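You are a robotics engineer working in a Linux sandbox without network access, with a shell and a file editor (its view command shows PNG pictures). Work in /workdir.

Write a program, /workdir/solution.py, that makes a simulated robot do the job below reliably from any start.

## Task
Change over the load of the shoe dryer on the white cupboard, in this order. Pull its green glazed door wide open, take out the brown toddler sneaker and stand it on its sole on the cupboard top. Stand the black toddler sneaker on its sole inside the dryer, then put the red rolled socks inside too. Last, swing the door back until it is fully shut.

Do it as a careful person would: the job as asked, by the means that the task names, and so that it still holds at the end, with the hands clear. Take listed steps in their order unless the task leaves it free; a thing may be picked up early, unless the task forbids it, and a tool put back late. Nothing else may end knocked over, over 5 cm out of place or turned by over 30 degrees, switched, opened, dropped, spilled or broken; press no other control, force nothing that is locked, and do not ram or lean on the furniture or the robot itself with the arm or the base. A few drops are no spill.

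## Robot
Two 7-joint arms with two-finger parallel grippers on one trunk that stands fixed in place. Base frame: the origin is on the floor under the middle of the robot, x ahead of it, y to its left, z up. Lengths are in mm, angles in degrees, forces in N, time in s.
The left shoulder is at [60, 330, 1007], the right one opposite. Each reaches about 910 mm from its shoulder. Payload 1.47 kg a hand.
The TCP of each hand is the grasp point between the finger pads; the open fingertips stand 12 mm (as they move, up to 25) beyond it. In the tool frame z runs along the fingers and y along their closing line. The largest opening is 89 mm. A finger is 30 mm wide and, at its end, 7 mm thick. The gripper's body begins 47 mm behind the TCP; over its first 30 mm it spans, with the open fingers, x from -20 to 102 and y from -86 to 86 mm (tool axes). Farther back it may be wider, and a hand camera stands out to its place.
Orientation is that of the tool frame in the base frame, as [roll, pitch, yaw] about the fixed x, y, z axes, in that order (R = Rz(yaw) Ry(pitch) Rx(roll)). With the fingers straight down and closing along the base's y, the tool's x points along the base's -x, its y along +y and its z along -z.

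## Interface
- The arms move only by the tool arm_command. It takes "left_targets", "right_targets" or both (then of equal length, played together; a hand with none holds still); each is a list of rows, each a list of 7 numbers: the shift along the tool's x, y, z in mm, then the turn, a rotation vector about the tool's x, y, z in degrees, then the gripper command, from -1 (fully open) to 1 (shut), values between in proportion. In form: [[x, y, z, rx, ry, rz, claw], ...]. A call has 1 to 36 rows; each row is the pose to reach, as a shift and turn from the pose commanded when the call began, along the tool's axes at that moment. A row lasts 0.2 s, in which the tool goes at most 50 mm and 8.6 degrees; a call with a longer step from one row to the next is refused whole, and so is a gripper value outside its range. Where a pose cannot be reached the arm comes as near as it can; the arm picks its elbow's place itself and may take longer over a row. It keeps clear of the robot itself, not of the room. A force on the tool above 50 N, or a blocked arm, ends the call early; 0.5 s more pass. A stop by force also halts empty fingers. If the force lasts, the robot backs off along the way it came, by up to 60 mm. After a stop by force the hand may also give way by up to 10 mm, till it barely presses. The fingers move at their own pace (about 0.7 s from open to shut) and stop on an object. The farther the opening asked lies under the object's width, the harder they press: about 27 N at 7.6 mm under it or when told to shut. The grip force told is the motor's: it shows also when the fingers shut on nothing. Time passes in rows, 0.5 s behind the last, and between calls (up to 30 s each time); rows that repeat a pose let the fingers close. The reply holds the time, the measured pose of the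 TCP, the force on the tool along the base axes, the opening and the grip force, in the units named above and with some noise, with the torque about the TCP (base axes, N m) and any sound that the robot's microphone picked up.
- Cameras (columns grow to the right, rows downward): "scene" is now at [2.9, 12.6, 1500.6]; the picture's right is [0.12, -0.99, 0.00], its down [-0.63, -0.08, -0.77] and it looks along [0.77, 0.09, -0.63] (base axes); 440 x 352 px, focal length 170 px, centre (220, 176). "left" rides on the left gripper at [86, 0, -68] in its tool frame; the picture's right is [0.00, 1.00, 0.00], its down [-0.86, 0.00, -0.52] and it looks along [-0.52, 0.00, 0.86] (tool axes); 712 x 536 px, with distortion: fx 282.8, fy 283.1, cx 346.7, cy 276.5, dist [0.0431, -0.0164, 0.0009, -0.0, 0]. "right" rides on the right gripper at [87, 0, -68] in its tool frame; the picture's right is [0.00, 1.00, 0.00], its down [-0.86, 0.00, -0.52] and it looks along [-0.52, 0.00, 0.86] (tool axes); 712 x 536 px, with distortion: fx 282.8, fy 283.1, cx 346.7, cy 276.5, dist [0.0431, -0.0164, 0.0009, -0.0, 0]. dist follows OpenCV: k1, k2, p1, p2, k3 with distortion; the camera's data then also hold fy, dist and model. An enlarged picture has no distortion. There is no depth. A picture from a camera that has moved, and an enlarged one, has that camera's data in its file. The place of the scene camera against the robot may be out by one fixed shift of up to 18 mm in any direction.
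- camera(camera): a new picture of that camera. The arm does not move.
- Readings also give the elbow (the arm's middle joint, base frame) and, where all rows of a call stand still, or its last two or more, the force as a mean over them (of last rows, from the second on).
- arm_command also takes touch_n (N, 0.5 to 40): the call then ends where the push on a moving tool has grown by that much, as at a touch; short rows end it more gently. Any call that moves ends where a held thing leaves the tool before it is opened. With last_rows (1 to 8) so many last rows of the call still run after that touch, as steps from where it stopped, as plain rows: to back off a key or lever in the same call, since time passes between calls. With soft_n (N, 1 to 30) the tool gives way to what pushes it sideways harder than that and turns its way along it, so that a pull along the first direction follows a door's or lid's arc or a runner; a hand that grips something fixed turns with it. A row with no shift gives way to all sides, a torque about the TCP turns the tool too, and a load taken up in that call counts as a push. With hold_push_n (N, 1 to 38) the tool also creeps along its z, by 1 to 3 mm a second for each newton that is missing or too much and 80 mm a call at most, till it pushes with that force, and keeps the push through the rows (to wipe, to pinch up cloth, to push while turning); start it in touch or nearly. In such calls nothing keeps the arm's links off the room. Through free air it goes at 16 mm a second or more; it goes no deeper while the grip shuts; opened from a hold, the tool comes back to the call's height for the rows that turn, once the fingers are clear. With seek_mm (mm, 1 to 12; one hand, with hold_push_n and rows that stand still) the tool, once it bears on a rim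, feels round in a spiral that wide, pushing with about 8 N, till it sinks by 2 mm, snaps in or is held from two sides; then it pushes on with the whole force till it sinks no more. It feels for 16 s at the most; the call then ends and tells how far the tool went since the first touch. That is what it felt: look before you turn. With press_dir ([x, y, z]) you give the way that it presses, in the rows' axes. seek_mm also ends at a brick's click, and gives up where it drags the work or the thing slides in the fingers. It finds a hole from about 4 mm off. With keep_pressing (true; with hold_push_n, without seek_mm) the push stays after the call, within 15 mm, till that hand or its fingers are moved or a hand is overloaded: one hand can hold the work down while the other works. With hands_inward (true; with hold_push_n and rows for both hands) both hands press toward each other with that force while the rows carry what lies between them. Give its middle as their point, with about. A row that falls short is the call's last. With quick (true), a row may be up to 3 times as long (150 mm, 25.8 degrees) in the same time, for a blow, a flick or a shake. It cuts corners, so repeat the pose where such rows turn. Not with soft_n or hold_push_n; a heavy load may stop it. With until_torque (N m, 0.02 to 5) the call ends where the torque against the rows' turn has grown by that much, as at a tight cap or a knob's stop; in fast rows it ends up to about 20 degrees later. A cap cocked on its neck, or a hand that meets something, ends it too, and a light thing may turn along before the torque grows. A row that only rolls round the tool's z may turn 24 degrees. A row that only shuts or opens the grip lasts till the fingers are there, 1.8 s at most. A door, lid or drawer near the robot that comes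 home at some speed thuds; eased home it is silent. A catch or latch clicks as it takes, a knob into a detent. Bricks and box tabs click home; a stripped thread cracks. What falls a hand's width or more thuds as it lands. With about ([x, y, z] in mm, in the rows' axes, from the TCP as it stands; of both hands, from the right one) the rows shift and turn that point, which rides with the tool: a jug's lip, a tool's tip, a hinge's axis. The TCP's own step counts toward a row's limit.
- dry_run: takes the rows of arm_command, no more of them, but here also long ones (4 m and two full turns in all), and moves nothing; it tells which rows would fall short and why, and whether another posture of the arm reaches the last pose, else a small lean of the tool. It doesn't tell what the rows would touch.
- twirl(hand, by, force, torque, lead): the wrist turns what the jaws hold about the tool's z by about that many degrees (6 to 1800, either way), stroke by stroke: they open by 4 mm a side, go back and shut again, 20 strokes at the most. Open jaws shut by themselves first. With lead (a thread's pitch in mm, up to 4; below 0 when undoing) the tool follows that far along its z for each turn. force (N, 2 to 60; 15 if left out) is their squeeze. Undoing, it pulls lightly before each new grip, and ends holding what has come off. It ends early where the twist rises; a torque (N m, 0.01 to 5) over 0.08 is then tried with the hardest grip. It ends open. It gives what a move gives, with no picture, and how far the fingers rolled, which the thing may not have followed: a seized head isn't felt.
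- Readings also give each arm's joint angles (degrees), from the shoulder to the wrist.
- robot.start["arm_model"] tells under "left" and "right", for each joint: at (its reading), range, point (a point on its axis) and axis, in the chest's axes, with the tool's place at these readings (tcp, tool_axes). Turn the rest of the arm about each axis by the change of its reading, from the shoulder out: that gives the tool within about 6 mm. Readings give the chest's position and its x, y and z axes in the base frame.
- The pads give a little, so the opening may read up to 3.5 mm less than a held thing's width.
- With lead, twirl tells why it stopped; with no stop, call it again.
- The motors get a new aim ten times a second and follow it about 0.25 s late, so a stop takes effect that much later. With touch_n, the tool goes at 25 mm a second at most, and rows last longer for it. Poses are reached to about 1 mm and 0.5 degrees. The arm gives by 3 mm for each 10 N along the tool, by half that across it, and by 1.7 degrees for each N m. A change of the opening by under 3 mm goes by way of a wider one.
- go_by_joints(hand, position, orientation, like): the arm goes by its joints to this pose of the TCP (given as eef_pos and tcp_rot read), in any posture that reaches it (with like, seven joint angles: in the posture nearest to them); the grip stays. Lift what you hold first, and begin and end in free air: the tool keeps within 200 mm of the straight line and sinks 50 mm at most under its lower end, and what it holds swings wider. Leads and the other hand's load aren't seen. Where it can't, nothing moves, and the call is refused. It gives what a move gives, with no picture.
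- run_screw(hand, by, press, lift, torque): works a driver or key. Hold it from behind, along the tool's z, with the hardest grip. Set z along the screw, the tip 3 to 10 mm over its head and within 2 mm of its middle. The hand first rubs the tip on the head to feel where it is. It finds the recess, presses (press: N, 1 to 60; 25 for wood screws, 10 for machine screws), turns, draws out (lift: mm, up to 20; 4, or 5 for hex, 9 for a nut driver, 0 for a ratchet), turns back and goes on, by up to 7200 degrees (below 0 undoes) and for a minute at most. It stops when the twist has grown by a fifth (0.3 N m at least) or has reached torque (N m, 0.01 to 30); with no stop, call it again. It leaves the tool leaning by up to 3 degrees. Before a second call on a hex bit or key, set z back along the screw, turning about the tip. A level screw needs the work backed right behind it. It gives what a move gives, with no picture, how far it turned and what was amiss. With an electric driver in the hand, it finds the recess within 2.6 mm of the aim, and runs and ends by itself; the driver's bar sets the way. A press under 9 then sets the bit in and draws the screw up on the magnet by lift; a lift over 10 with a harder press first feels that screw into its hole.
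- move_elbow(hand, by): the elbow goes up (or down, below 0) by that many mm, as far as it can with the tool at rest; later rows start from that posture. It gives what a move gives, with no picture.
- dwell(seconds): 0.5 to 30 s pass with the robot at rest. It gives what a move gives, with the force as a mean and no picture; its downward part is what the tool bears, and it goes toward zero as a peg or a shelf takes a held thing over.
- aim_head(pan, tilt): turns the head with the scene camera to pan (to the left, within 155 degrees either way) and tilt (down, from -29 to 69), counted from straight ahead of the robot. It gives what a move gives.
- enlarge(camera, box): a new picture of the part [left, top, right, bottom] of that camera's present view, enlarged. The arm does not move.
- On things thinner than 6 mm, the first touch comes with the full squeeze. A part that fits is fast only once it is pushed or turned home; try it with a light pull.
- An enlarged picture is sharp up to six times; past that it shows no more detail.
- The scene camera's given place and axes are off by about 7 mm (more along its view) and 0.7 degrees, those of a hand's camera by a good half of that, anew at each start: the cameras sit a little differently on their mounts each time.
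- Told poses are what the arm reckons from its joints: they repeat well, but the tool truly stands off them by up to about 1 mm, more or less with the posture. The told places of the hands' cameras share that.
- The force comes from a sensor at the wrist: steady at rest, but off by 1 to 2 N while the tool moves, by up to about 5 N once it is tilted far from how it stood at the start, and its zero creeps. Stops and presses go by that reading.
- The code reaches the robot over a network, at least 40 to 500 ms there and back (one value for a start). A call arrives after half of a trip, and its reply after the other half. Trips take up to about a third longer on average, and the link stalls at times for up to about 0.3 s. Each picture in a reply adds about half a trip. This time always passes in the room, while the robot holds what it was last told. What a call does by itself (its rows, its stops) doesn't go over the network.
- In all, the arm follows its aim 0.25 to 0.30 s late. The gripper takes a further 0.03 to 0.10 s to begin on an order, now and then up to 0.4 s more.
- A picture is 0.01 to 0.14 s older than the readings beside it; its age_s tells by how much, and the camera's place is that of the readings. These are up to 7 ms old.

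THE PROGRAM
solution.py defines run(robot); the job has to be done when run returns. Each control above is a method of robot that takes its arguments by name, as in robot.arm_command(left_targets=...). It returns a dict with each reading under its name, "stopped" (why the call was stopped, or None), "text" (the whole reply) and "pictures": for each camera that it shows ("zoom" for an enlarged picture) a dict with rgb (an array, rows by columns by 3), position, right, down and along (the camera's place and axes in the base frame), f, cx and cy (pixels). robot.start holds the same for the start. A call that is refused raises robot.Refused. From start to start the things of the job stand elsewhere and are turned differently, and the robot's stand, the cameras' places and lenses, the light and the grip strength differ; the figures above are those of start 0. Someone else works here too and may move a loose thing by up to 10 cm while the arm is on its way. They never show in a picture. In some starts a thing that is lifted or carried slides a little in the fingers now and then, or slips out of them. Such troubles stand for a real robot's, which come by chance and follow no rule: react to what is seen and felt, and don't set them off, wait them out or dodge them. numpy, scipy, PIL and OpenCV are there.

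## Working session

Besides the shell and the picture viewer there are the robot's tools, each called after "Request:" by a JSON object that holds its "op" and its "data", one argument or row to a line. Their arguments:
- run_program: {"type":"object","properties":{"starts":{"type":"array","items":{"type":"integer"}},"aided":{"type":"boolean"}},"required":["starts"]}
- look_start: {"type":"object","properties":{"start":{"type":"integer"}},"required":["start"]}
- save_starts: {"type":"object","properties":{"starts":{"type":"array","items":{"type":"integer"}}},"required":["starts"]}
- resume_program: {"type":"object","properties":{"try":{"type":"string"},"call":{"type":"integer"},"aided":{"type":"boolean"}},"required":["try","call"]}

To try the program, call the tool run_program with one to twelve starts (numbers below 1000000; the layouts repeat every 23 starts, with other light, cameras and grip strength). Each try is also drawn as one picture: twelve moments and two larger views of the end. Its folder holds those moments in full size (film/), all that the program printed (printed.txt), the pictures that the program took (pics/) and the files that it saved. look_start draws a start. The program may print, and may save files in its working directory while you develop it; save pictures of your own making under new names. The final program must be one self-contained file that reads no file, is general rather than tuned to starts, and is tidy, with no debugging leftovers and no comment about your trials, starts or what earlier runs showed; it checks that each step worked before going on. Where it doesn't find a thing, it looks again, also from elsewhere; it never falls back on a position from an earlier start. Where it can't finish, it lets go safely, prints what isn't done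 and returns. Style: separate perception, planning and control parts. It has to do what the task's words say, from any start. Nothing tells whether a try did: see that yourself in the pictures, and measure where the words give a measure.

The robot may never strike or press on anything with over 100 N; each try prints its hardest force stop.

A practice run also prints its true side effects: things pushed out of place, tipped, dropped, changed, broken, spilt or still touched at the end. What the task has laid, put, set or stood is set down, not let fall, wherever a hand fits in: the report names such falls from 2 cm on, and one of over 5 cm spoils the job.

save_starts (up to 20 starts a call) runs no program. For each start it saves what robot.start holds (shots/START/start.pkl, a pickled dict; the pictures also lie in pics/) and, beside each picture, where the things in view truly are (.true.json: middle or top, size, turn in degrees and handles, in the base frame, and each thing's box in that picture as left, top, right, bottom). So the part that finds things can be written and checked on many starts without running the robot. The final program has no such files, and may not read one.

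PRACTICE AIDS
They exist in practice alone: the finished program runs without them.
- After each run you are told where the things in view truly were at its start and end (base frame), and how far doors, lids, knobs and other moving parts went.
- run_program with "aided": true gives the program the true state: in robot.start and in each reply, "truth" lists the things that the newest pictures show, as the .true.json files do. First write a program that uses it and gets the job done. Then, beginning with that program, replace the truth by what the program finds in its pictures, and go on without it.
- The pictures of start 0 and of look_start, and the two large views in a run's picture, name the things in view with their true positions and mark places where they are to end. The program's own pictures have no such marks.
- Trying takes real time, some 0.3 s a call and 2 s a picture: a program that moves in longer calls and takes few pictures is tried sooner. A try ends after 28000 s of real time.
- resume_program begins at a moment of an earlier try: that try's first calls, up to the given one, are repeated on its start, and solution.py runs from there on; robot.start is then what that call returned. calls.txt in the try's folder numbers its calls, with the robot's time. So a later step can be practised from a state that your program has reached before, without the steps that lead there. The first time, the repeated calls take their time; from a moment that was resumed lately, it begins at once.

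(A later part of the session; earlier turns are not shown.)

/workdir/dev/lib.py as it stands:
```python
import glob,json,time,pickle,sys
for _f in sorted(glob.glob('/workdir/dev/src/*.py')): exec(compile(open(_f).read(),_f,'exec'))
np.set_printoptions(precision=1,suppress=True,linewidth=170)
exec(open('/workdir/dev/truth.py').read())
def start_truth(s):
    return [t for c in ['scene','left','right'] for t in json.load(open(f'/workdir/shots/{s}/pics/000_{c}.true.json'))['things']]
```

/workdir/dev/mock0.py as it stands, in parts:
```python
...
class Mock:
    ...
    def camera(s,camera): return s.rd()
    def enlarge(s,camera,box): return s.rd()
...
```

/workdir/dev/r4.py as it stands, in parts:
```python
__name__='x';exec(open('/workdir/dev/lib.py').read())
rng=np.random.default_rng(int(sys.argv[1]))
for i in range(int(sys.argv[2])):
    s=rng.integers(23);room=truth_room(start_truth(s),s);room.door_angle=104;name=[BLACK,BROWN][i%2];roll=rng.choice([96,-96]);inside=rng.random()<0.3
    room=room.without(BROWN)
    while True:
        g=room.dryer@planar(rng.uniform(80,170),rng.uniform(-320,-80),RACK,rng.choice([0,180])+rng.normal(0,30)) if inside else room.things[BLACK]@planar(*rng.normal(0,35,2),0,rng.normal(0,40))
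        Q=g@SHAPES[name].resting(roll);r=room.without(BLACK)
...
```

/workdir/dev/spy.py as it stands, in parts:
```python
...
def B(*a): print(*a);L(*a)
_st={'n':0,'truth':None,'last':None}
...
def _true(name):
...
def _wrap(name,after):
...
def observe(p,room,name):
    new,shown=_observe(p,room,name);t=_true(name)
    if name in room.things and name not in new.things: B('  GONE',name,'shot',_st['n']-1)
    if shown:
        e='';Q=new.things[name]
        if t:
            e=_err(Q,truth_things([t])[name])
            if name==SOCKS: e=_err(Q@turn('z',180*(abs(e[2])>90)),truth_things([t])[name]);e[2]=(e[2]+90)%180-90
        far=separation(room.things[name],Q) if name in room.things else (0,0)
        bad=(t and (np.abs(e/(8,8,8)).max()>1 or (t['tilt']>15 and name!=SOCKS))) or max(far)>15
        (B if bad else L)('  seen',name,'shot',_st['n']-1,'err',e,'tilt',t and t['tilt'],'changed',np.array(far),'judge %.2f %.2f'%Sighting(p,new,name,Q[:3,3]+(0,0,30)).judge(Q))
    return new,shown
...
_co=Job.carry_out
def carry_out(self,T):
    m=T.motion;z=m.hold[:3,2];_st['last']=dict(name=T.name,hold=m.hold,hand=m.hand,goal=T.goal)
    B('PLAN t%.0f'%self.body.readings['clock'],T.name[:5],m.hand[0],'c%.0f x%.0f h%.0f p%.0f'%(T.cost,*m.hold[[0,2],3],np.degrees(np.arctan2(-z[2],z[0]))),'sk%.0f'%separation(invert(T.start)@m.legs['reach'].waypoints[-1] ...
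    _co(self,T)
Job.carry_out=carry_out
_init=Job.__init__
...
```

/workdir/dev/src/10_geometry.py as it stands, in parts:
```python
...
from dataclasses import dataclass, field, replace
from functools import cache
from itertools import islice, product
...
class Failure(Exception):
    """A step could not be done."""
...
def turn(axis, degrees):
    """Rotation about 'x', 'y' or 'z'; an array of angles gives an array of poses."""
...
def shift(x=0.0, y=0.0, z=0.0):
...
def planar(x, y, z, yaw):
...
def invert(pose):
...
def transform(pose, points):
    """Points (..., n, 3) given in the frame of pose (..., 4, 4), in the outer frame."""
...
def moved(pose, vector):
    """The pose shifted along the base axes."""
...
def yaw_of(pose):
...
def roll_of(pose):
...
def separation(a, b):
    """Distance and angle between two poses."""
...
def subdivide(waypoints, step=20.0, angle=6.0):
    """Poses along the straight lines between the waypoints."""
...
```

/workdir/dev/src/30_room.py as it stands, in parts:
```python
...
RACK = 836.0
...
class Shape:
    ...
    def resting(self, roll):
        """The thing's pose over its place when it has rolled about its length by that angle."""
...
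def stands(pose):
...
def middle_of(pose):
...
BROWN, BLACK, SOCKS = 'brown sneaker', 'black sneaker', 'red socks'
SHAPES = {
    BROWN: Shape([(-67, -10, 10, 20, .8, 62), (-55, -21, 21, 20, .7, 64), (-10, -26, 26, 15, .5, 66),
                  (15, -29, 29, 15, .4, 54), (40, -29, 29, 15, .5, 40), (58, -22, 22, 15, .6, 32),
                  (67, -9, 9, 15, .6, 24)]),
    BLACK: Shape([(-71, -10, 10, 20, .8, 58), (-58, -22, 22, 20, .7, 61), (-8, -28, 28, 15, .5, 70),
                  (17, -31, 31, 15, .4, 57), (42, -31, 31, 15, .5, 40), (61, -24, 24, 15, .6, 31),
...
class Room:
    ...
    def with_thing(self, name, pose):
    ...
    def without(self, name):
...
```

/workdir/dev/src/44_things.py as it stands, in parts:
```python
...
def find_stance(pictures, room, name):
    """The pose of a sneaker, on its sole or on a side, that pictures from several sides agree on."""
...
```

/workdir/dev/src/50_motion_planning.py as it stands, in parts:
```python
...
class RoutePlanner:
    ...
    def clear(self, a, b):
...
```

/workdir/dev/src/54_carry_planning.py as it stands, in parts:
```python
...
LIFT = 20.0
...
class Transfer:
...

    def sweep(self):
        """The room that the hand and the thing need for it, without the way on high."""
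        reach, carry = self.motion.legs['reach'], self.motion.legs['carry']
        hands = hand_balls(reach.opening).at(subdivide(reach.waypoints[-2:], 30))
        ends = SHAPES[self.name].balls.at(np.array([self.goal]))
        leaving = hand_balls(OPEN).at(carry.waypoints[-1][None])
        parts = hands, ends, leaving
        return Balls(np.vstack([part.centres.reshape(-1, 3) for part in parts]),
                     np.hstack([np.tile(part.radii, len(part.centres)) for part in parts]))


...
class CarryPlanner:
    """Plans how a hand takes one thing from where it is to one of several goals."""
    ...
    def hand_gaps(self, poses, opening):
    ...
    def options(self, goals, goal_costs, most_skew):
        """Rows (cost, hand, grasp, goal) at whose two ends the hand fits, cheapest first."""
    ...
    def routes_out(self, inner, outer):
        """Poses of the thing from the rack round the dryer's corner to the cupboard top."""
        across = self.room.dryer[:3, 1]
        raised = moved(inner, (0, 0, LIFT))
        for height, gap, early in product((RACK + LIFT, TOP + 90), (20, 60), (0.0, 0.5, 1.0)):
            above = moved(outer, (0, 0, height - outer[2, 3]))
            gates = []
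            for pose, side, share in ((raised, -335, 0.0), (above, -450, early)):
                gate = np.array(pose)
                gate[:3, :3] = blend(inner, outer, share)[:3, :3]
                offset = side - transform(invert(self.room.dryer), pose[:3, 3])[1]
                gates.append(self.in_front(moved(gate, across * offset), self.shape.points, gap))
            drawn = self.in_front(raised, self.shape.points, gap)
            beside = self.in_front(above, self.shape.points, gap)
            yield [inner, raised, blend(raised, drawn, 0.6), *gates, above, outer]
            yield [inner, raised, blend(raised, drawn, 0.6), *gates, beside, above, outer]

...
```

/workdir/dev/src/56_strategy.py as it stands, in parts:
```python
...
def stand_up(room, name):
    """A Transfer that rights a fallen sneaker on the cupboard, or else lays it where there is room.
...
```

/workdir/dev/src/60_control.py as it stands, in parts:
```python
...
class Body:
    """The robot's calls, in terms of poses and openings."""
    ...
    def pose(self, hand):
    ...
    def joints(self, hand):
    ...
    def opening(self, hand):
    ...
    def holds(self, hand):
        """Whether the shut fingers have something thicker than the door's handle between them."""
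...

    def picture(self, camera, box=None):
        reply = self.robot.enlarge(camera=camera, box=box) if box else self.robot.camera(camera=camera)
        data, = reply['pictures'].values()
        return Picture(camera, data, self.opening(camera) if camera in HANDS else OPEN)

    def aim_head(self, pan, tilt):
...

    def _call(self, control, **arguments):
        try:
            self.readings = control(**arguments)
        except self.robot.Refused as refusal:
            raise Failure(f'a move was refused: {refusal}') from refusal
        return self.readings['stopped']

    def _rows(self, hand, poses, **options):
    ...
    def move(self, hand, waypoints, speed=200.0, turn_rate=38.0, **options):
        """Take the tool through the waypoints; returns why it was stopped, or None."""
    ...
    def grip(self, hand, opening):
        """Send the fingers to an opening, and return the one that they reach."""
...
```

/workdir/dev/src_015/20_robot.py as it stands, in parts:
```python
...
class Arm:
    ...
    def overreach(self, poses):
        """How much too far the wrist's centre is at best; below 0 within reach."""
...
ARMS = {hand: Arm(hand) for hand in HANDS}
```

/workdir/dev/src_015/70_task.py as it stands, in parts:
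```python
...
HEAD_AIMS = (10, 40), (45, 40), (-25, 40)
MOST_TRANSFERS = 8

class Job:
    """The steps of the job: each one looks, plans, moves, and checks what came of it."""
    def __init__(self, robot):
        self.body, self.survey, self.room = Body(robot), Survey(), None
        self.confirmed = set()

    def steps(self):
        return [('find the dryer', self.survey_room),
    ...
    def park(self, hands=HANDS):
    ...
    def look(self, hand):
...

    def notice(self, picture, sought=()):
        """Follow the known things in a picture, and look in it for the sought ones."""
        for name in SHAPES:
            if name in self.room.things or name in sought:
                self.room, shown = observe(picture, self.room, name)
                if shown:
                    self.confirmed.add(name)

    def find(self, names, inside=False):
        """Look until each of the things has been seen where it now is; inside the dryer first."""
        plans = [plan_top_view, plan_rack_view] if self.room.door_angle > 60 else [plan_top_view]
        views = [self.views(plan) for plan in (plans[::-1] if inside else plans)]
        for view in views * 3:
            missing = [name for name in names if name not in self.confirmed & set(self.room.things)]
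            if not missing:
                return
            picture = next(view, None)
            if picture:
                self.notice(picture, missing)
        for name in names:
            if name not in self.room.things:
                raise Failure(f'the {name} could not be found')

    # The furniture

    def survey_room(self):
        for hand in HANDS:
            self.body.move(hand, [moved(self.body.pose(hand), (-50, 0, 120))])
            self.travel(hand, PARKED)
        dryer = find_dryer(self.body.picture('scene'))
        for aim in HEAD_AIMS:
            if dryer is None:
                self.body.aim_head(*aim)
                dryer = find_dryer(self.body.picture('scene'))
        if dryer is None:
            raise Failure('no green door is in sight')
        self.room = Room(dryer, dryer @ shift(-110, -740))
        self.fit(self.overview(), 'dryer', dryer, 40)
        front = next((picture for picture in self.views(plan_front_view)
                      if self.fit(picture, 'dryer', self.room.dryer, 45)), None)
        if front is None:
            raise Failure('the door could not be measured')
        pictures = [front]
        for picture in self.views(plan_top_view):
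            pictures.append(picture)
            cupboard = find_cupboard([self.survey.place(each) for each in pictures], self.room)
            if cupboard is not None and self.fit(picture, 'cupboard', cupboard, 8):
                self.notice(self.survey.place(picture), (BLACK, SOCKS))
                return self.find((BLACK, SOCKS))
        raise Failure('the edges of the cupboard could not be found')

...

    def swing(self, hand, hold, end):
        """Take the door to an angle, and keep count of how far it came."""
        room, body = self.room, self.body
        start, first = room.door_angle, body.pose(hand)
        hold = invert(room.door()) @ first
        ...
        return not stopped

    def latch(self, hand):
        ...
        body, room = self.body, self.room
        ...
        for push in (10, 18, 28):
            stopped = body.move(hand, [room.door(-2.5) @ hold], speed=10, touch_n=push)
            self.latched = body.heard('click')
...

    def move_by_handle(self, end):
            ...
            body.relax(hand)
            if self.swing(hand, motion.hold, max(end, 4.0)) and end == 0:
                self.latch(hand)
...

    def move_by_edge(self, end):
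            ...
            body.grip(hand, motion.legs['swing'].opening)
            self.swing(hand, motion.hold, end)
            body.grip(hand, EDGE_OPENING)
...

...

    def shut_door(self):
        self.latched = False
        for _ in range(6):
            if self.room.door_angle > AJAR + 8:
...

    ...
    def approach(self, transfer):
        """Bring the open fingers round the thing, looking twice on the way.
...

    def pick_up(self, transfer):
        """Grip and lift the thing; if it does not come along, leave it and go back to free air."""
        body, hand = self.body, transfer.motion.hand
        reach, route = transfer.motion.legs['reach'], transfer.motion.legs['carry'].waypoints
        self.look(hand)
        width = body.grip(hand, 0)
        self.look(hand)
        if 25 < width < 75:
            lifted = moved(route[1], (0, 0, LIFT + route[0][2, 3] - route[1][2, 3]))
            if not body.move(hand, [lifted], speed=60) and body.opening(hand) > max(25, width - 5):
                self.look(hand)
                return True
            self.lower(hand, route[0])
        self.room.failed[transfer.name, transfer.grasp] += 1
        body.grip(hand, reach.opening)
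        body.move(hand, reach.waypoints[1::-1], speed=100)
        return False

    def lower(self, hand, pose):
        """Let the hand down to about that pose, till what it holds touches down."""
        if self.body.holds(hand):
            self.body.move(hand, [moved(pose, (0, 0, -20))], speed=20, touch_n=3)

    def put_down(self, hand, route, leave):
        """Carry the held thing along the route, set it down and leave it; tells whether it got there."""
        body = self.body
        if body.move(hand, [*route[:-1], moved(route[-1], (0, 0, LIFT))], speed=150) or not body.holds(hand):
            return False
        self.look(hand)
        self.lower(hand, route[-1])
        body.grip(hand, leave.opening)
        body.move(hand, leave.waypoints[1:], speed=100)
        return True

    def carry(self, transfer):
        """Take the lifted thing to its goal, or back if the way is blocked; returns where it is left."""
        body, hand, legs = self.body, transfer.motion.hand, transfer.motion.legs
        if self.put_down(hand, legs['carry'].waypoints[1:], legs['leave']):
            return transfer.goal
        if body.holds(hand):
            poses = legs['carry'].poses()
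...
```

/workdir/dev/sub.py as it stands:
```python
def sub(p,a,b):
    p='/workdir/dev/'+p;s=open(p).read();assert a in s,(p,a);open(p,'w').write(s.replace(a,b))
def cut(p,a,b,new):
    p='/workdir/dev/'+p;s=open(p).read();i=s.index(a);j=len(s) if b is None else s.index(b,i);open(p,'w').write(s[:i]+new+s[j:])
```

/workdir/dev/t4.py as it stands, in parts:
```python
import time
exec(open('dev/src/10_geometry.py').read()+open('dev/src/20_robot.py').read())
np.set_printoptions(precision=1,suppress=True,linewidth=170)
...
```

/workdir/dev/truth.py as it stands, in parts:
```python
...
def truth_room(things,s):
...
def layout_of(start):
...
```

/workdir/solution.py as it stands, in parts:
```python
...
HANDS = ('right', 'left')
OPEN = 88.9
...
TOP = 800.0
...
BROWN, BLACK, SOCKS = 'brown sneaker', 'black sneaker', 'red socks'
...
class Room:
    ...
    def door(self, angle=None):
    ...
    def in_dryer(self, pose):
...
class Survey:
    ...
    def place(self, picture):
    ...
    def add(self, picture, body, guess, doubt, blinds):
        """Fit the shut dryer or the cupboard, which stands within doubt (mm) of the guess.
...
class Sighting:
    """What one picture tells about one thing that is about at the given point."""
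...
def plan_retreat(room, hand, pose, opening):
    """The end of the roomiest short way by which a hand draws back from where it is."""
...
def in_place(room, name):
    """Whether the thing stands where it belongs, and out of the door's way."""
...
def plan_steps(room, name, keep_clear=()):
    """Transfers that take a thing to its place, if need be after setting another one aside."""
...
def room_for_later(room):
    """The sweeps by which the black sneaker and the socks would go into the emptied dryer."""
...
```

```bash
cd /workdir; export OMP_NUM_THREADS=1 OPENBLAS_NUM_THREADS=1; cat > dev/r5.py <<'E'
__name__='x';exec(open('/workdir/dev/lib.py').read())
s=14;room=truth_room(start_truth(s),s);room.door_angle=104;room=room.without(BLACK).with_thing(BROWN,room.dryer@planar(147.8,-190.8,RACK,175-yaw_of(room.dryer))@SHAPES[BROWN].resting(-96))
print(yaw_of(room.dryer),room.dryer[:2,3])
C=Counter();rc=CarryPlanner.route_clear;fp=fit_posture;wo=CarryPlanner.way_out
def route_clear(self,hand,route,hold):
    r=rc(self,hand,route,hold);things=subdivide(route,15);C['route',hand,bool(r),ARMS[hand].overreach(things @ hold).max() > -4,round(np.min(self.hand_gaps(things[2:] @ hold, self.shape.width))/5)*5]+=1;return r
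CarryPlanner.route_clear=route_clear
def fit_posture(hand,legs,*a):
    r=fp(hand,legs,*a);C['fit',hand,len(legs),bool(r)]+=1;return r
pl=CarryPlanner.plan
def plan(self,*a):
    C.clear();r=pl(self,*a);print(bool(r),len(self.options(*a)),dict(C));return r
CarryPlanner.plan=plan
stand_up(room,BROWN)
E
python dev/r5.py | sed 's/np.//g'
```

```text
0.0 [562. 270.]
False 220 {('fit', 'right', 1, False): 15, ('fit', 'left', 1, False): 5}
False 375 {('fit', 'right', 1, True): 8, ('fit', 'right', 1, False): 2, ('route', 'right', False, False_, -20): 27, ('route', 'right', False, False_, -25): 21, ('route', 'right', False, False_, 10): 18, ('route', 'right', True, False_, 10): 12, ('fit', 'right', 3, False): 12, ('route', 'right', False, False_, -10): 9, ('route', 'right', False, False_, -15): 6, ('route', 'right', False, False_, 0): 13, ('fit', 'left', 1, True): 8, ('route', 'left', False, False_, -5): 8, ('route', 'left', False, False_, 10): 18, ('route', 'left', False, False_, 0): 10, ('route', 'left', False, False_, 5): 12, ('route', 'left', True, False_, 10): 12, ('fit', 'left', 3, False): 12}
False 495 {('fit', 'right', 1, False): 8, ('fit', 'right', 1, True): 14, ('route', 'right', False, False_, -20): 70, ('route', 'right', False, False_, -25): 44, ('route', 'right', False, False_, 10): 59, ('route', 'right', True, False_, 10): 24, ('fit', 'right', 3, False): 24, ('route', 'right', False, False_, -10): 12, ('route', 'right', False, False_, -15): 5, ('route', 'right', False, False_, 0): 6, ('route', 'right', False, False_, 5): 1, ('fit', 'left', 1, True): 6, ('route', 'left', False, False_, -5): 14, ('route', 'left', False, False_, 10): 33, ('route', 'left', False, False_, 0): 18, ('route', 'left', False, False_, 5): 7, ('route', 'left', True, False_, 10): 18, ('fit', 'left',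 3, False): 18}
False 570 {('fit', 'right', 1, True): 15, ('route', 'right', False, False_, -20): 71, ('route', 'right', False, False_, -10): 44, ('route', 'right', False, False_, 5): 78, ('route', 'right', False, False_, 0): 24, ('route', 'right', False, False_, -25): 8, ('route', 'right', False, False_, -15): 21, ('route', 'right', False, False_, 10): 113, ('route', 'right', False, False_, -5): 1, ('fit', 'left', 1, False): 5}
```

```bash
cd /workdir; export OMP_NUM_THREADS=1 OPENBLAS_NUM_THREADS=1; cat > dev/e8.py <<'E'
from sub import *
sub('src/54_carry_planning.py','''                offset = side - transform(invert(self.room.dryer), pose[:3, 3])[1]
''','''                offset = side - transform(invert(self.room.dryer), middle_of(gate))[1]
''')
E
cd dev; python e8.py; cd ..; python dev/r5.py | sed 's/np\.//g' | cut -c1-700
sed -i 's/inside=rng.random()<0.3/inside=rng.random()<0.7/; s/rng.uniform(80,170),rng.uniform(-320,-80),RACK,rng.choice(\[0,180\])+rng.normal(0,30))/rng.uniform(70,140),rng.uniform(-310,-130),RACK,rng.choice([0,180])+rng.normal(0,20))/' dev/r4.py
timeout 280 python dev/r4.py 3 12 > dev/o1.txt & timeout 280 python dev/r4.py 4 12 > dev/o2.txt; wait; cat dev/o1.txt dev/o2.txt
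```

```text
0.0 [562. 270.]
False 220 {('fit', 'right', 1, False): 15, ('fit', 'left', 1, False): 5}
False 375 {('fit', 'right', 1, True): 8, ('fit', 'right', 1, False): 2, ('route', 'right', False, False_, -10): 10, ('route', 'right', False, False_, -20): 19, ('route', 'right', False, False_, -15): 8, ('route', 'right', False, False_, 10): 8, ('route', 'right', True, False_, 10): 12, ('fit', 'right', 3, False): 12, ('route', 'right', False, False_, 0): 14, ('route', 'right', False, False_, -25): 20, ('route', 'right', False, False_, -30): 1, ('route', 'right', False, False_, 5): 1, ('route', 'right', False, False_, -5): 3, ('fit', 'left', 1, True): 8, ('route', 'left', False, False_, -5): 18, ('route', 'left', False, False_, 10): 18, ('route', 'left', False, False_, 0): 9, ('route', 'left'
False 495 {('fit', 'right', 1, False): 8, ('fit', 'right', 1, True): 14, ('route', 'right', False, False_, -15): 12, ('route', 'right', False, False_, -20): 58, ('route', 'right', False, False_, -25): 41, ('route', 'right', False, False_, 10): 39, ('route', 'right', True, False_, 10): 24, ('fit', 'right', 3, False): 24, ('route', 'right', False, False_, 5): 8, ('route', 'right', False, False_, -5): 6, ('route', 'right', False, False_, -10): 11, ('route', 'right', False, False_, 0): 5, ('fit', 'left', 1, True): 6, ('route', 'left', False, False_, -5): 22, ('route', 'left', False, False_, 10): 28, ('route', 'left', False, False_, 0): 17, ('route', 'left', True, False_, 10): 18, ('fit', 'left',
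False 570 {('fit', 'right', 1, True): 15, ('route', 'right', False, False_, -25): 52, ('route', 'right', False, False_, -10): 36, ('route', 'right', False, False_, -20): 46, ('route', 'right', False, False_, 5): 78, ('route', 'right', False, False_, 0): 24, ('route', 'right', False, False_, 10): 113, ('route', 'right', False, False_, -15): 10, ('route', 'right', False, False_, -5): 1, ('fit', 'left', 1, False): 5}
18 | black | 96 | in | [ 126.1 -205.2] | -4 | l c12 roll30 z28 p45 2s
2 | brown | -96 | in | [ 121.4 -289.5] | 5 | r c15 roll-30 z26 p45 1s
20 | black | -96 | in | [ 111.1 -177.2] | -170 | r c18 roll-30 z28 p135 5s
21 | brown | 96 | in | [  90.5 -309.7] | -147 | NONE 0s picks 20 ways 0 arm 0
21 | black | 96 | in | [ 132.4 -204.7] | -3 | l c15 roll30 z28 p33 1s
10 | brown | 96 | top | [ 149.1 -492.7] | 5 | r c18 roll30 z26 p58 1s
0 | black | 96 | in | [ 129.5 -239.1] | -155 | r c20 roll30 z28 p135 4s
8 | brown | 96 | in | [  90.4 -153.2] | -16 | r c14 roll30 z26 p45 2s
6 | black | 96 | in | [  83.8 -277.5] | -33 | r c13 roll30 z20 p45 1s
4 | brown | -96 | in | [ 134.5 -273. ] | 18 | r c16 roll-30 z26 p45 2s
19 | black | -96 | in | [ 112.5 -135.3] | 163 | r c20 roll-30 z20 p135 2s
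7 | brown | -96 | in | [  95.9 -294.7] | -21 | l c14 roll-30 z26 p45 1s
16 | black | -96 | in | [ 138.3 -295.4] | -36 | l c21 roll-30 z28 p33 3s
13 | brown | -96 | in | [ 131.  -212.1] | -178 | l c14 roll-30 z26 p135 1s
1 | black | 96 | in | [ 125.2 -132.9] | 134 | NONE 0s picks 164 ways 0 arm 0
8 | brown | -96 | in | [ 112.6 -183.1] | 167 | r c17 roll-30 z20 p135 2s
4 | black | -96 | in | [ 104.9 -221.1] | 166 | r c14 roll-30 z20 p135 1s
11 | brown | -96 | in | [ 106.5 -194.6] | -20 | r c18 roll-30 z26 p45 3s
12 | black | -96 | in | [ 135.1 -221.5] | -16 | r c21 roll-30 z28 p45 4s
15 | brown | 96 | in | [ 123.9 -275.7] | 17 | NONE 9s picks 414 ways 49 arm 20
11 | black | 96 | in | [  85.5 -136.7] | 7 | l c11 roll30 z20 p45 0s
20 | brown | -96 | in | [ 134.1 -213.3] | 161 | r c20 roll-30 z34 p135 9s
22 | black | 96 | in | [  94.4 -135. ] | -7 | r c15 roll30 z20 p45 1s
9 | brown | 96 | in | [ 126.5 -290.7] | 4 | l c20 roll30 z26 p45 1s
```

```bash
cd /workdir; export OMP_NUM_THREADS=1 OPENBLAS_NUM_THREADS=1; cat > dev/e8.py <<'E'
from sub import *
sub('src/54_carry_planning.py','''        for height, gap, early in product((RACK + LIFT, TOP + 90), (20, 60), (0.0, 0.5, 1.0)):
            above = moved(outer, (0, 0, height - outer[2, 3]))
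''','''        for height, gap, early in product((RACK - TOP + LIFT, 90), (20, 60), (0.0, 0.5, 1.0)):
            above = moved(outer, (0, 0, height))
''')
sub('src/54_carry_planning.py','''    def sweep(self):''','''    def leans(self):
        """Whether the thing is let go on the edge of its sole, to sink onto it."""
        return stands(self.goal) and abs(roll_of(self.goal)) > 1

    def end(self):
        """Where the thing comes to rest."""
        return planar(*self.goal[:2, 3], TOP, yaw_of(self.goal)) if self.leans() else self.goal

    def sweep(self):''')
sub('src/60_control.py','''    def picture(self, camera, box=None):
        reply = self.robot.enlarge(camera=camera, box=box) if box else self.robot.camera(camera=camera)
        data, = reply['pictures'].values()
''','''    def picture(self, camera, box=None):
        reply = (self._ask(self.robot.enlarge, camera=camera, box=box) if box
                 else self._ask(self.robot.camera, camera=camera))
        data, = reply['pictures'].values()
''')
sub('src/60_control.py','''    def _call(self, control, **arguments):
        try:
            self.readings = control(**arguments)
        except self.robot.Refused as refusal:
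            raise Failure(f'a move was refused: {refusal}') from refusal
        return self.readings['stopped']
''','''    def _ask(self, control, **arguments):
        try:
            return control(**arguments)
        except self.robot.Refused as refusal:
            raise Failure(f'a call was refused ({refusal})') from refusal

    def _call(self, control, **arguments):
        self.readings = self._ask(control, **arguments)
        return self.readings['stopped']
''')
T='src/70_task.py'
sub(T,'''        self.confirmed = set()

''','''        self.confirmed = set()      # things seen since a hand last touched them
        self.upset = set()          # sneakers that may have fallen over
        self.latched = False

''')
cut(T,'    def notice(','    # The furniture','''    def notice(self, picture, sought=()):
        """Follow the known things in a picture, and look in it for the sought ones."""
        for name in SHAPES:
            before = self.room.things.get(name)
            if before is None and name not in sought:
                continue
            self.room, shown = observe(picture, self.room, name)
            now = self.room.things.get(name)
            if shown:
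                self.confirmed.add(name)
            if now is None:
                strayed = before is not None
            else:
                strayed = not stands(now) if before is None else max(separation(before, now)) > 15
            if strayed:
                self.upset.add(name)

    def find(self, inside):
        """Look until each thing has been seen where it now is; if asked, inside the dryer first."""
        names = list(SHAPES) if self.room.door_angle > 60 else [BLACK, SOCKS]
        plans = [plan_top_view, plan_rack_view] if BROWN in names else [plan_top_view]
        views = [self.views(plan) for plan in (plans[::-1] if inside else plans)]
        for view in views * 3:
            missing = [name for name in names if name not in self.confirmed & set(self.room.things)]
            picture = missing and next(view, None)
            if picture:
                self.notice(picture, missing)
        for name in names:
            if name not in self.room.things:
                raise Failure(f'the {name} could not be found')
            if name in self.upset and name != SOCKS:
                self.examine(name)

    def examine(self, name):
        """Look at a sneaker from several sides to tell whether it stands or lies."""
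        pictures = list(self.views(partial(plan_close_view, target=middle_of(self.room.things[name]))))
        if pictures:
            self.room = self.room.with_thing(name, find_stance(pictures, self.room, name))
        self.upset.discard(name)

''')
sub('src/10_geometry.py','import cache','import cache, partial')
sub(T,'return self.find((BLACK, SOCKS))','return self.find(inside=False)')
sub(T,'def swing(self, hand, hold, end):','def swing(self, hand, end):')
sub(T,'self.swing(hand, motion.hold, max(end, 4.0))','self.swing(hand, max(end, 4.0))')
sub(T,'self.swing(hand, motion.hold, end)','self.swing(hand, end)')
sub(T,"stopped = body.move(hand, [room.door(-2.5)","body.move(hand, [room.door(-2.5)")
sub(T,'''    def shut_door(self):
        self.latched = False
''','''    def shut_door(self):
''')
cut(T,'    def pick_up(',None,'''    def pick_up(self, transfer):
        """Grip and lift the thing; if it does not come along, leave it and go back to free air."""
        body, hand, shape = self.body, transfer.motion.hand, SHAPES[transfer.name]
        reach, route = transfer.motion.legs['reach'], transfer.motion.legs['carry'].waypoints
        width = body.grip(hand, 0)
        if 25 < width < 7 + (shape.width if stands(transfer.start) else shape.height):
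            if not body.move(hand, [moved(route[0], (0, 0, LIFT))], speed=60) and body.opening(hand) > 25:
                return True
            self.lower(hand, route[0])
        body.grip(hand, reach.opening)
        body.move(hand, reach.waypoints[1::-1], speed=100)
        return False

    def lower(self, hand, pose, beyond=20):
        """Let the hand down to that pose or a little beyond, till what it holds touches down."""
        if self.body.holds(hand):
            self.body.move(hand, [moved(pose, (0, 0, -beyond))], speed=20, touch_n=3)

    def put_down(self, hand, route, leave, beyond=20):
        """Carry the held thing along the route, set it down and leave it; tells whether it got there."""
        body = self.body
        if body.move(hand, [*route[:-1], moved(route[-1], (0, 0, LIFT))], speed=150) or not body.holds(hand):
            return False
        self.lower(hand, route[-1], beyond)
        body.grip(hand, leave.opening)
        body.move(hand, leave.waypoints[1:], speed=100)
        return True

    def carry(self, transfer):
        """Take the lifted thing to its goal, or back if the way is blocked; tells whether it got there."""
        body, hand, legs = self.body, transfer.motion.hand, transfer.motion.legs
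        if self.put_down(hand, legs['carry'].waypoints[1:], legs['leave'], 0 if transfer.leans() else 20):
            return True
        if body.holds(hand):
            poses = legs['carry'].poses()
            back = poses[separation(poses, body.pose(hand))[0].argmin():1:-1]
            leave = replace(legs['reach'], waypoints=legs['reach'].waypoints[::-1])
            if self.put_down(hand, [*back, poses[0]], leave):
                return False
        self.let_go(hand, legs['reach'].opening)
        return False

    def let_go(self, hand, opening=OPEN):
        """Set down what the hand may still hold, open it and draw it back."""
        self.lower(hand, self.body.pose(hand), 110)
        self.body.grip(hand, opening)
        self.body.move(hand, [plan_retreat(self.room, hand, self.body.pose(hand), opening)], speed=80)

    def carry_out(self, transfer):
        """Run a Transfer as far as it goes well, and look at what came of it."""
        transfer = self.approach(transfer)
        if not transfer:
            return
        name, done = transfer.name, self.pick_up(transfer) and self.carry(transfer)
        if done:
            self.room = self.room.with_thing(name, transfer.end())
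        else:
            self.room.failed[name, transfer.grasp] += 1
        if not done or transfer.leans():
            self.upset.add(name)
        self.confirmed.discard(name)
        self.notice(self.look(transfer.motion.hand))

    def bring(self, name):
        """Move things, one at a time and planning anew, till this one is seen in its place."""
        inside = name == BROWN
        for _ in range(MOST_TRANSFERS):
            self.find(inside)
            if in_place(self.room, name):
                return
            first_out = name == BROWN and self.room.in_dryer(self.room.things[name])
            steps = plan_steps(self.room, name, room_for_later(self.room) if first_out else ())
            if not steps:
                raise Failure(f'no way was found to move the {name}')
            self.carry_out(steps[0])
            inside = self.room.in_dryer(self.room.things.get(steps[0].name, steps[0].start))
        raise Failure(f'the {name} would not stay in the fingers or in its place')

    def check_load(self):
        self.confirmed.clear()
        self.find(inside=True)
        for name in SHAPES:
            self.bring(name)

    def withdraw(self):
        """Let go of whatever a hand still holds, and take both hands clear."""
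        for hand in HANDS:
            try:
                if self.body.claw[hand] == 1:
                    self.let_go(hand)
                self.park([hand])
            except Failure as failure:
                print(f'The {hand} hand could not be drawn clear, as {failure}.')


def run(robot):
    job = Job(robot)
    steps = job.steps()
    for index, (_, step) in enumerate(steps):
        try:
            step()
        except Failure as failure:
            print(f'Stopped, as {failure}. Not done:', '; '.join(title for title, _ in steps[index:]))
            break
    job.withdraw()
''')
sub(T,'MOST_TRANSFERS = 8','MOST_TRANSFERS = 12')
# spy
sub('spy.py','''    _co(self,T)
''','''    if not stands(T.start): B('   lying',roll_of(T.start),'->',roll_of(T.goal),T.goal[2,3])
    _co(self,T)
''')
open('/workdir/dev/spy.py','a').write('''_hop=Body.hop
def hop(self,hand,j):
    r=_hop(self,hand,j);e=self.joints(hand)-j
    if np.abs(e).max()>10: (B if np.abs(e).max()>20 else L)('  astray',j,e)
    return r
Body.hop=hop
def a_ex(j,r,name):
    Q=j.room.things[name];t=_true(name);B('  examined',name[:5],'roll %.0f yaw %.0f'%(roll_of(Q),yaw_of(Q)),transform(Q,(0,0,SHAPES[name].height/2)),'true',t and (t['tilt'],t['yaw'],t['centre']),'shot',_st['n']-1)
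_wrap('examine',a_ex)
''')
sub('spy.py',"(t['tilt']>15 and name!=SOCKS)))","(t['tilt']>15 and name!=SOCKS)) and stands(Q))")
sub('spy.py',"'judge %.2f %.2f'%Sighting(p,new,name,Q[:3,3]+(0,0,30))","'roll %.0f'%roll_of(Q),'judge %.2f %.2f'%Sighting(p,new,name,middle_of(Q))")
E
cd dev; python e8.py; cd ..; cat > dev/tip.py <<'E'
# development only: knocks the first sneaker transfers over on purpose, to practise the recovery
_cr=Job.carry;_tipped=set()
def carry(self,T):
    lay=layout_of(self.body.robot.start);h=T.motion.hand
    if T.name in _tipped or T.name==SOCKS or not stands(T.start): return _cr(self,T)
    _tipped.add(T.name);b=self.body;s=1 if (lay+(T.name==BLACK))%2 else -1;way=T.motion.legs['carry'].waypoints
    if T.name==BROWN and lay%4<2: b.move(h,[*way[1:-1],moved(way[-1],(0,0,30))],speed=150)
    else: b.move(h,[moved(b.pose(h),(0,0,10))])
    thing=b.pose(h)@invert(T.motion.hold);piv=thing@shift(z=32);g=b.pose(h)
    b.move(h,[piv@turn('x',s*a)@invert(piv)@g for a in(20,40,62)],touch_n=15)
    b.grip(h,OPEN);B('  tipped',T.name,s)
    self.let_go(h);return False
Job.carry=carry
E
cat > dev/mk3.sh <<'E'
cd /workdir; cat dev/src/*.py > solution.py; if [ "$1" = spy ]; then cat dev/truth.py >> solution.py; cat dev/spy.py >> solution.py; fi; if [ -n "$2" ]; then cat dev/$2.py >> solution.py; fi
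E
sh dev/mk3.sh spy tip; python -c "import solution"; rm -f log.txt; timeout 250 python dev/t7.py 2>&1 | tail -24 | cut -c1-150
```

```text
0 br r c25 x15 h26 p147 sk10 w89 (313,-578,-153) | bl r c30 x30 h26 p135 sk10 w89 (122,-120,-165) | re r c11 x-17 h30 p33 sk0 w89 (94,-260,-0) 6
1 br r c16 x15 h26 p147 sk10 w89 (197,-474,-157) | bl r c35 x-34 h38 p45 sk16 w89 (117,-140,30) | re r c11 x15 h30 p135 sk0 w89 (101,-260,-165) 9
2 br r c17 x15 h26 p147 sk0 w89 (153,-492,180) | bl r c24 x-17 h46 p45 sk0 w89 (122,-120,15) | re r c20 x15 h30 p135 sk16 w89 (94,-260,180) 6
3 br r c14 x0 h30 p147 sk0 w89 (234,-502,175) | bl r c27 x-17 h46 p45 sk0 w76 (122,-160,-0) | re r c8 x-17 h30 p45 sk0 w89 (94,-280,-0) 4
4 br r c11 x15 h26 p147 sk0 w89 (45,-470,-169) | bl r c13 x15 h26 p135 sk0 w89 (122,-140,180) | re r c22 x0 h42 p135 sk20 w89 (94,-260,180) 5
5 br r c20 x15 h26 p147 sk0 w89 (286,-587,-120) | bl r c25 x-17 h46 p45 sk0 w89 (122,-160,15) | re r c12 x-17 h30 p33 sk0 w89 (94,-280,0) 4
6 br r c25 x0 h30 p147 sk0 w89 (248,-492,180) | bl r c21 x-17 h46 p45 sk0 w76 (107,-140,15) | re r c13 x15 h30 p135 sk0 w89 (101,-260,-165) 3
7 br l c13 x15 h26 p147 sk0 w89 (39,-473,180) | bl r c29 x15 h26 p135 sk0 w76 (102,-240,-150) | re r c33 x-17 h30 p33 sk10 w89 (86,-140,15) 4
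8 br r c24 x0 h30 p147 sk0 w89 (286,-511,165) | bl r c29 x30 h26 p90 sk23 w89 (20,-473,-165) | bl r c12 x15 h26 p135 sk0 w89 (122,-160,180) | re r c12
9 br r c14 x15 h26 p147 sk0 w89 (259,-599,150) | bl l c11 x15 h26 p135 sk0 w89 (122,-140,180) | re r c14 x-17 h30 p45 sk0 w89 (94,-260,-0) 4
10 br r c23 x0 h30 p147 sk0 w89 (286,-568,-135) | bl r c57 x-34 h38 p20 sk38 w89 (39,-473,15) | bl l c21 x-17 h46 p45 sk0 w76 (122,-140,0) | re r c8 x
11 br r c9 x15 h26 p147 sk0 w89 (-27,-508,-160) | bl r c24 x-17 h46 p45 sk0 w89 (102,-120,30) | re r c11 x-17 h30 p33 sk0 w89 (94,-280,-0) 4
12 br r c50 x-17 h38 p147 sk0 w89 (286,-606,-135) | bl r c13 x15 h26 p90 sk12 w89 (172,-568,-165) | bl r c15 x0 h26 p135 sk0 w89 (122,-160,180) | re r
13 br l c46 x15 h26 p147 sk0 w89 (57,-612,123) | bl l c40 x-34 h34 p33 sk20 w89 (122,-140,0) | re r c27 x-17 h34 p122 sk23 w89 (166,-511,-177) | re l 
14 br r c18 x15 h26 p147 sk0 w89 (267,-587,-120) | bl r c26 x-17 h46 p45 sk10 w89 (122,-140,0) | re r c12 x-17 h30 p33 sk0 w89 (94,-260,0) 5
15 br r c55 x15 h26 p147 sk0 w89 (96,-568,-90) | bl r c23 x15 h26 p108 sk16 w89 (248,-568,150) | bl r c16 x0 h26 p135 sk0 w89 (122,-140,180) | re r c1
16 br r c18 x15 h26 p147 sk0 w89 (272,-502,-105) | bl r c22 x15 h34 p160 sk0 w89 (111,-160,-135) | re r c25 x15 h30 p147 sk10 w89 (86,-300,165) 14
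17 br r c21 x15 h26 p147 sk0 w89 (227,-643,-156) | bl l c18 x15 h26 p135 sk12 w89 (122,-140,180) | re r c8 x15 h30 p135 sk0 w89 (86,-260,-165) 3
18 br l c45 x15 h26 p147 sk0 w89 (20,-454,-165) | bl r c26 x15 h26 p108 sk24 w89 (58,-587,150) | bl l c14 x0 h26 p135 sk0 w89 (122,-140,180) | re r c1
19 br r c21 x15 h26 p147 sk0 w89 (52,-473,-173) | bl r c32 x-17 h46 p147 sk20 w89 (122,-140,180) | re r c11 x15 h30 p135 sk0 w89 (94,-260,180) 5
20 br r c13 x15 h26 p147 sk0 w89 (286,-568,-135) | bl r c25 x-17 h46 p45 sk0 w76 (122,-120,15) | re r c12 x15 h30 p135 sk0 w89 (101,-240,-165) 5
21 br l c38 x15 h26 p147 sk0 w89 (-7,-452,163) | bl r c34 x30 h26 p147 sk20 w89 (102,-240,-150) | re r c8 x0 h30 p90 sk0 w89 (-50,-584,-32) | re l c17
22 br r c34 x-17 h38 p147 sk0 w89 (286,-606,-165) | bl r c15 x15 h26 p135 sk0 w89 (122,-140,180) | re r c10 x-17 h30 p33 sk0 w89 (94,-260,0) 5
```

Request:
{"op": "run_program", "data": {
  "starts": [20,2,5,3],
  "aided": true
}}

```text
start 20: the program ran to its end; ended at 660 s after 349 calls; force stops 0; side effects: none; picture: runs/016_start20/film.png
truly, at the start (base frame, mm): shoe dryer door middle [569.0, 60.0, 953.0], turned to 0.0 degrees (shut 0.0, open 110.0); right toddler suede sneaker middle [680.0, 20.0, 869.0], turned -180.0 degrees; shoe-care cupboard top top [755.0, 250.0, 800.0], turned -90.0 degrees; right toddler mesh sneaker middle [713.0, -248.0, 835.0], turned 62.0 degrees; shoe dryer top [740.0, 70.0, 836.0], turned 90.0 degrees; rolled socks middle [587.0, -259.0, 830.0], turned -95.0 degrees; start button of the shoe dryer middle [558.0, -80.0, 1128.0], slid to -0.0 (shut 0.0, open 4.0); shoe dryer middle [756.0, 70.0, 977.0], turned 90.0 degrees
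truly, at the end (base frame, mm): shoe dryer door middle [357.0, 317.0, 953.0], turned to 104.8 degrees (shut 0.0, open 110.0); right toddler suede sneaker middle [822.0, -275.0, 833.0], turned -138.0 degrees; shoe-care cupboard top top [755.0, 250.0, 800.0], turned -90.0 degrees; right toddler mesh sneaker middle [679.0, -239.0, 835.0], turned 62.0 degrees; shoe dryer top [740.0, 70.0, 836.0], turned 90.0 degrees; rolled socks middle [587.0, -259.0, 830.0], turned -95.0 degrees
truly, parts that move: shoe dryer door turns from 0 (shut) to 110 (open) degrees: 0 at the start, 0 to 104.8 on the way, 104.8 at the end; start button of the shoe dryer slides from 0 (shut) to 4 (open) mm: -0 at the start, -0 to -0 on the way, -0 at the end; shoe dryer fan turns from 0 (shut) to 360 (open) degrees: -0 at the start, -0 to -0 on the way, -0 at the end; right shoe-care cupboard door turns from 0 (shut) to 108 (open) degrees: 0 at the start, 0 to 0 on the way, 0 at the end
PLAN t76 brown r c16 x15 h26 p147 sk0 top
  tipped brown sneaker -1
  GONE brown sneaker shot 12
  examined brown roll 0 yaw -137 [ 819.5 -275.6  833. ] true (0, -138.0, [822.0, -275.0, 833.0]) shot 15
PLAN t144 black r c25 x-17 h46 p45 sk0 in
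  tipped black sneaker 1
  seen black sneaker shot 18 err [  6.4 -16.3  28. ] tilt 0 changed [17.1 30. ] roll 0 judge 0.92 0.77
  examined black roll 0 yaw 61 [ 678.5 -239.8  835. ] true (0, 62.0, [679.0, -239.0, 835.0]) shot 21
PLAN t194 black r c14 x15 h26 p90 sk0 top
  GONE black sneaker shot 22
  examined black roll 0 yaw 60 [ 677.3 -240.3  835. ] true (0, 62.0, [679.0, -239.0, 835.0]) shot 26
PLAN t235 black r c14 x15 h26 p90 sk0 top
  GONE black sneaker shot 27
  examined black roll 0 yaw 60 [ 677.  -240.2  835. ] true (0, 62.0, [679.0, -239.0, 835.0]) shot 31
PLAN t277 black r c15 x15 h26 p90 sk0 top
  GONE black sneaker shot 32
  examined black roll 0 yaw 60 [ 677.1 -240.1  835. ] true (0, 62.0, [679.0, -239.0, 835.0]) shot 36
PLAN t321 black r c14 x15 h26 p90 sk0 top
  GONE black sneaker shot 37
  examined black roll 0 yaw 61 [ 677.7 -240.6  835. ] true (0, 62.0, [679.0, -239.0, 835.0]) shot 41
PLAN t367 black r c14 x15 h26 p90 sk0 top
  GONE black sneaker shot 42
  examined black roll 0 yaw 60 [ 677.3 -240.5  835. ] true (0, 62.0, [679.0, -239.0, 835.0]) shot 46
PLAN t411 black r c14 x15 h26 p90 sk0 top
  GONE black sneaker shot 47
  examined black roll 0 yaw 60 [ 676.6 -240.4  835. ] true (0, 62.0, [679.0, -239.0, 835.0]) shot 51
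PLAN t458 black r c15 x15 h26 p90 sk0 top
  GONE black sneaker shot 52
  examined black roll 0 yaw 60 [ 677.6 -240.   835. ] true (0, 62.0, [679.0, -239.0, 835.0]) shot 56
PLAN t505 black r c14 x15 h26 p90 sk0 top
  GONE black sneaker shot 57
  examined black roll 0 yaw 60 [ 677.2 -240.2  835. ] true (0, 62.0, [679.0, -239.0, 835.0]) shot 61
PLAN t552 black r c14 x15 h26 p90 sk0 top
  GONE black sneaker shot 62
  examined black roll 0 yaw 60 [ 677.2 -239.5  835. ] true (0, 62.0, [679.0, -239.0, 835.0]) shot 66
PLAN t598 black r c14 x15 h26 p90 sk0 top
  GONE black sneaker shot 67
  examined black roll 0 yaw 61 [ 678.1 -240.2  835. ] true (0, 62.0, [679.0, -239.0, 835.0]) shot 71
PLAN t642 black r c14 x15 h26 p90 sk0 top
  GONE black sneaker shot 72
Stopped, as the black sneaker would not stay in the fingers or in its place. Not done: stand the black sneaker in the dryer; put the socks into the dryer; check the load; shut the door

start 2: the program ran to its end; ended at 372 s after 202 calls; force stops 0; side effects: none; picture: runs/016_start2/film.png
truly, at the start (base frame, mm): shoe dryer door middle [569.0, 60.0, 953.0], turned to 0.0 degrees (shut 0.0, open 110.0); right toddler suede sneaker middle [680.0, 20.0, 869.0], turned -180.0 degrees; shoe-care cupboard top top [755.0, 250.0, 800.0], turned -90.0 degrees; right toddler mesh sneaker middle [593.0, -325.0, 835.0], turned 73.0 degrees; shoe dryer top [740.0, 70.0, 836.0], turned 90.0 degrees; rolled socks middle [725.0, -333.0, 830.0], turned -69.0 degrees; start button of the shoe dryer middle [558.0, -80.0, 1128.0], slid to -0.0 (shut 0.0, open 4.0); shoe dryer middle [756.0, 70.0, 977.0], turned 90.0 degrees
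truly, at the end (base frame, mm): shoe dryer door middle [569.0, 61.0, 953.0], turned to 0.0 degrees (shut 0.0, open 110.0); right toddler suede sneaker middle [720.0, -223.0, 833.0], turned 171.0 degrees; right toddler mesh sneaker middle [684.0, 133.0, 871.0], turned 3.0 degrees; shoe dryer top [740.0, 70.0, 836.0], turned 90.0 degrees; rolled socks middle [665.0, 13.0, 865.0], turned -180.0 degrees
truly, parts that move: shoe dryer door turns from 0 (shut) to 110 (open) degrees: 0 at the start, 0 to 104.7 on the way, 0 at the end; start button of the shoe dryer slides from 0 (shut) to 4 (open) mm: -0 at the start, -0 to -0 on the way, -0 at the end; shoe dryer fan turns from 0 (shut) to 360 (open) degrees: -0 at the start, -0 to -0 on the way, -0 at the end
PLAN t80 brown r c17 x15 h26 p147 sk0 top
  tipped brown sneaker -1
  seen brown sneaker shot 11 err [1.7 1.2 1.5] tilt 0 changed [33.7  4.5] roll 0 judge 0.61 0.96
  examined brown roll 0 yaw 174 [675.2  53.8 869. ] true (0, 174.0, [675.0, 54.0, 869.0]) shot 14
PLAN t154 brown r c20 x0 h30 p147 sk10 top
PLAN t184 black r c25 x-17 h46 p45 sk0 in
  tipped black sneaker 1
  seen black sneaker shot 20 err [ 1.8 -2.8 -0. ] tilt 0 changed [15.9  1.5] roll 0 judge 0.90 0.65
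  astray [ 39.9  23.   13.8 103.1  -4.8 -56.8   8.5] [ -95.8  -46.7   82.8    0.3  180.1   98.3 -148.1]
  examined black roll 0 yaw 68 [ 577.9 -321.2  835. ] true (0, 69.0, [575.0, -321.0, 835.0]) shot 23
PLAN t243 black r c27 x-34 h38 p45 sk0 in
PLAN t270 red s r c19 x15 h30 p135 sk16 in
  seen red socks shot 29 err [-0.  -3.8 -0.5] tilt 7 changed [ 12.2 178.2] roll 0 judge 1.00 0.97

start 5: the program ran to its end; ended at 435 s after 197 calls; force stops 0; side effects: none; picture: runs/016_start5/film.png
truly, at the start (base frame, mm): shoe dryer door middle [569.0, 160.0, 953.0], turned to 0.0 degrees (shut 0.0, open 110.0); right toddler suede sneaker middle [680.0, 120.0, 869.0], turned -180.0 degrees; shoe-care cupboard top top [755.0, 350.0, 800.0], turned -90.0 degrees; right toddler mesh sneaker middle [732.0, -185.0, 835.0], turned 41.0 degrees; shoe dryer top [740.0, 170.0, 836.0], turned 90.0 degrees; rolled socks middle [579.0, -139.0, 830.0], turned 106.0 degrees; start button of the shoe dryer middle [557.0, 20.0, 1128.0], slid to -0.0 (shut 0.0, open 4.0)
truly, at the end (base frame, mm): shoe dryer door middle [569.0, 160.0, 953.0], turned to 0.0 degrees (shut 0.0, open 110.0); right toddler suede sneaker middle [887.0, -235.0, 833.0], turned -112.0 degrees; shoe-care cupboard top top [755.0, 350.0, 800.0], turned -90.0 degrees; right toddler mesh sneaker middle [685.0, 230.0, 871.0], turned 14.0 degrees; shoe dryer top [740.0, 170.0, 836.0], turned 90.0 degrees; rolled socks middle [662.0, 92.0, 866.0], turned 0.0 degrees
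truly, parts that move: shoe dryer door turns from 0 (shut) to 110 (open) degrees: 0 at the start, 0 to 104.7 on the way, 0 at the end; start button of the shoe dryer slides from 0 (shut) to 4 (open) mm: -0 at the start, -0 to -0 on the way, -0 at the end; right shoe-care cupboard door turns from 0 (shut) to 108 (open) degrees: 0 at the start, 0 to 0 on the way, 0 at the end; shoe dryer fan turns from 0 (shut) to 360 (open) degrees: -0 at the start, -0 to -0 on the way, -0 at the end
PLAN t88 brown r c20 x15 h26 p147 sk0 top
  tipped brown sneaker 1
  GONE brown sneaker shot 12
  examined brown roll 0 yaw -112 [ 886.2 -236.8  833. ] true (0, -112.0, [887.0, -235.0, 833.0]) shot 16
PLAN t210 black r c25 x-17 h46 p45 sk0 in
  tipped black sneaker -1
  seen black sneaker shot 20 err [-0.4 -1.7 -1.5] tilt 0 changed [30.2  4.5] roll 0 judge 1.01 0.88
  examined black roll 0 yaw 35 [ 745.9 -209.2  835. ] true (0, 36.0, [745.0, -209.0, 835.0]) shot 22
PLAN t260 black r c26 x-34 h34 p33 sk0 in
PLAN t304 red s r c12 x15 h30 p147 sk0 in

start 3: the program ran to its end; ended at 316 s after 191 calls; force stops 0; side effects: none; picture: runs/016_start3/film.png
truly, at the start (base frame, mm): shoe dryer door middle [603.0, 89.0, 953.0], turned to 0.0 degrees (shut 0.0, open 110.0); right toddler suede sneaker middle [717.0, 57.0, 869.0], turned -175.0 degrees; right toddler mesh sneaker middle [716.0, -281.0, 835.0], turned 75.0 degrees; shoe dryer top [773.0, 112.0, 836.0], turned 95.0 degrees; rolled socks middle [822.0, -308.0, 830.0], turned -3.0 degrees; start button of the shoe dryer middle [603.0, -52.0, 1128.0], slid to -0.0 (shut 0.0, open 4.0); shoe dryer middle [789.0, 114.0, 977.0], turned 95.0 degrees
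truly, at the end (base frame, mm): shoe dryer door middle [604.0, 88.0, 953.0], turned to 0.0 degrees (shut 0.0, open 110.0); right toddler suede sneaker middle [858.0, -185.0, 833.0], turned -179.0 degrees; shoe-care cupboard top top [855.0, 250.0, 800.0], turned -90.0 degrees; right toddler mesh sneaker middle [711.0, 192.0, 871.0], turned 28.0 degrees; shoe dryer top [774.0, 112.0, 836.0], turned 95.0 degrees; rolled socks middle [702.0, 47.0, 866.0], turned 5.0 degrees
truly, parts that move: shoe dryer door turns from 0 (shut) to 110 (open) degrees: 0 at the start, 0 to 105.3 on the way, 0 at the end; start button of the shoe dryer slides from 0 (shut) to 4 (open) mm: -0 at the start, -0 to -0 on the way, -0 at the end; shoe dryer fan turns from 0 (shut) to 360 (open) degrees: -0 at the start, -0 to -0 on the way, -0 at the end; right shoe-care cupboard door turns from 0 (shut) to 108 (open) degrees: 0 at the start, 0 to 0 on the way, 0 at the end
PLAN t75 brown r c15 x0 h30 p147 sk0 top
  tipped brown sneaker 1
  seen brown sneaker shot 11 err [-1.8  0.8 -1.5] tilt 0 changed [32.9  4.5] roll 0 judge 0.95 0.79
  examined brown roll 0 yaw -177 [716.8  22.2 869. ] true (0, -177.0, [717.0, 23.0, 869.0]) shot 14
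PLAN t120 brown r c17 x15 h26 p147 sk0 top
PLAN t147 black r c28 x-17 h46 p45 sk10 in
  tipped black sneaker -1
  seen black sneaker shot 20 err [-0.8 -0.9 -2. ] tilt 0 changed [29.6 16.5] roll 0 judge 0.90 0.92
  astray [ 68.3  32.  -27.   87.4  -8.6 -39.   40. ] [  20.2   -4.9  -19.6   -9.5  177.2   59.2 -170.6]
  examined black roll 0 yaw 59 [ 735.8 -303.   835. ] true (0, 59.0, [736.0, -301.0, 835.0]) shot 23
PLAN t204 black r c30 x-34 h38 p45 sk16 in
PLAN t229 red s r c8 x-17 h30 p45 sk0 in
  seen red socks shot 27 err [-0.3 -6.4 -1. ] tilt 0 changed [16.2  1.5] roll 0 judge 0.98 0.99
PLAN t243 red s r c8 x-17 h30 p45 sk0 in
```

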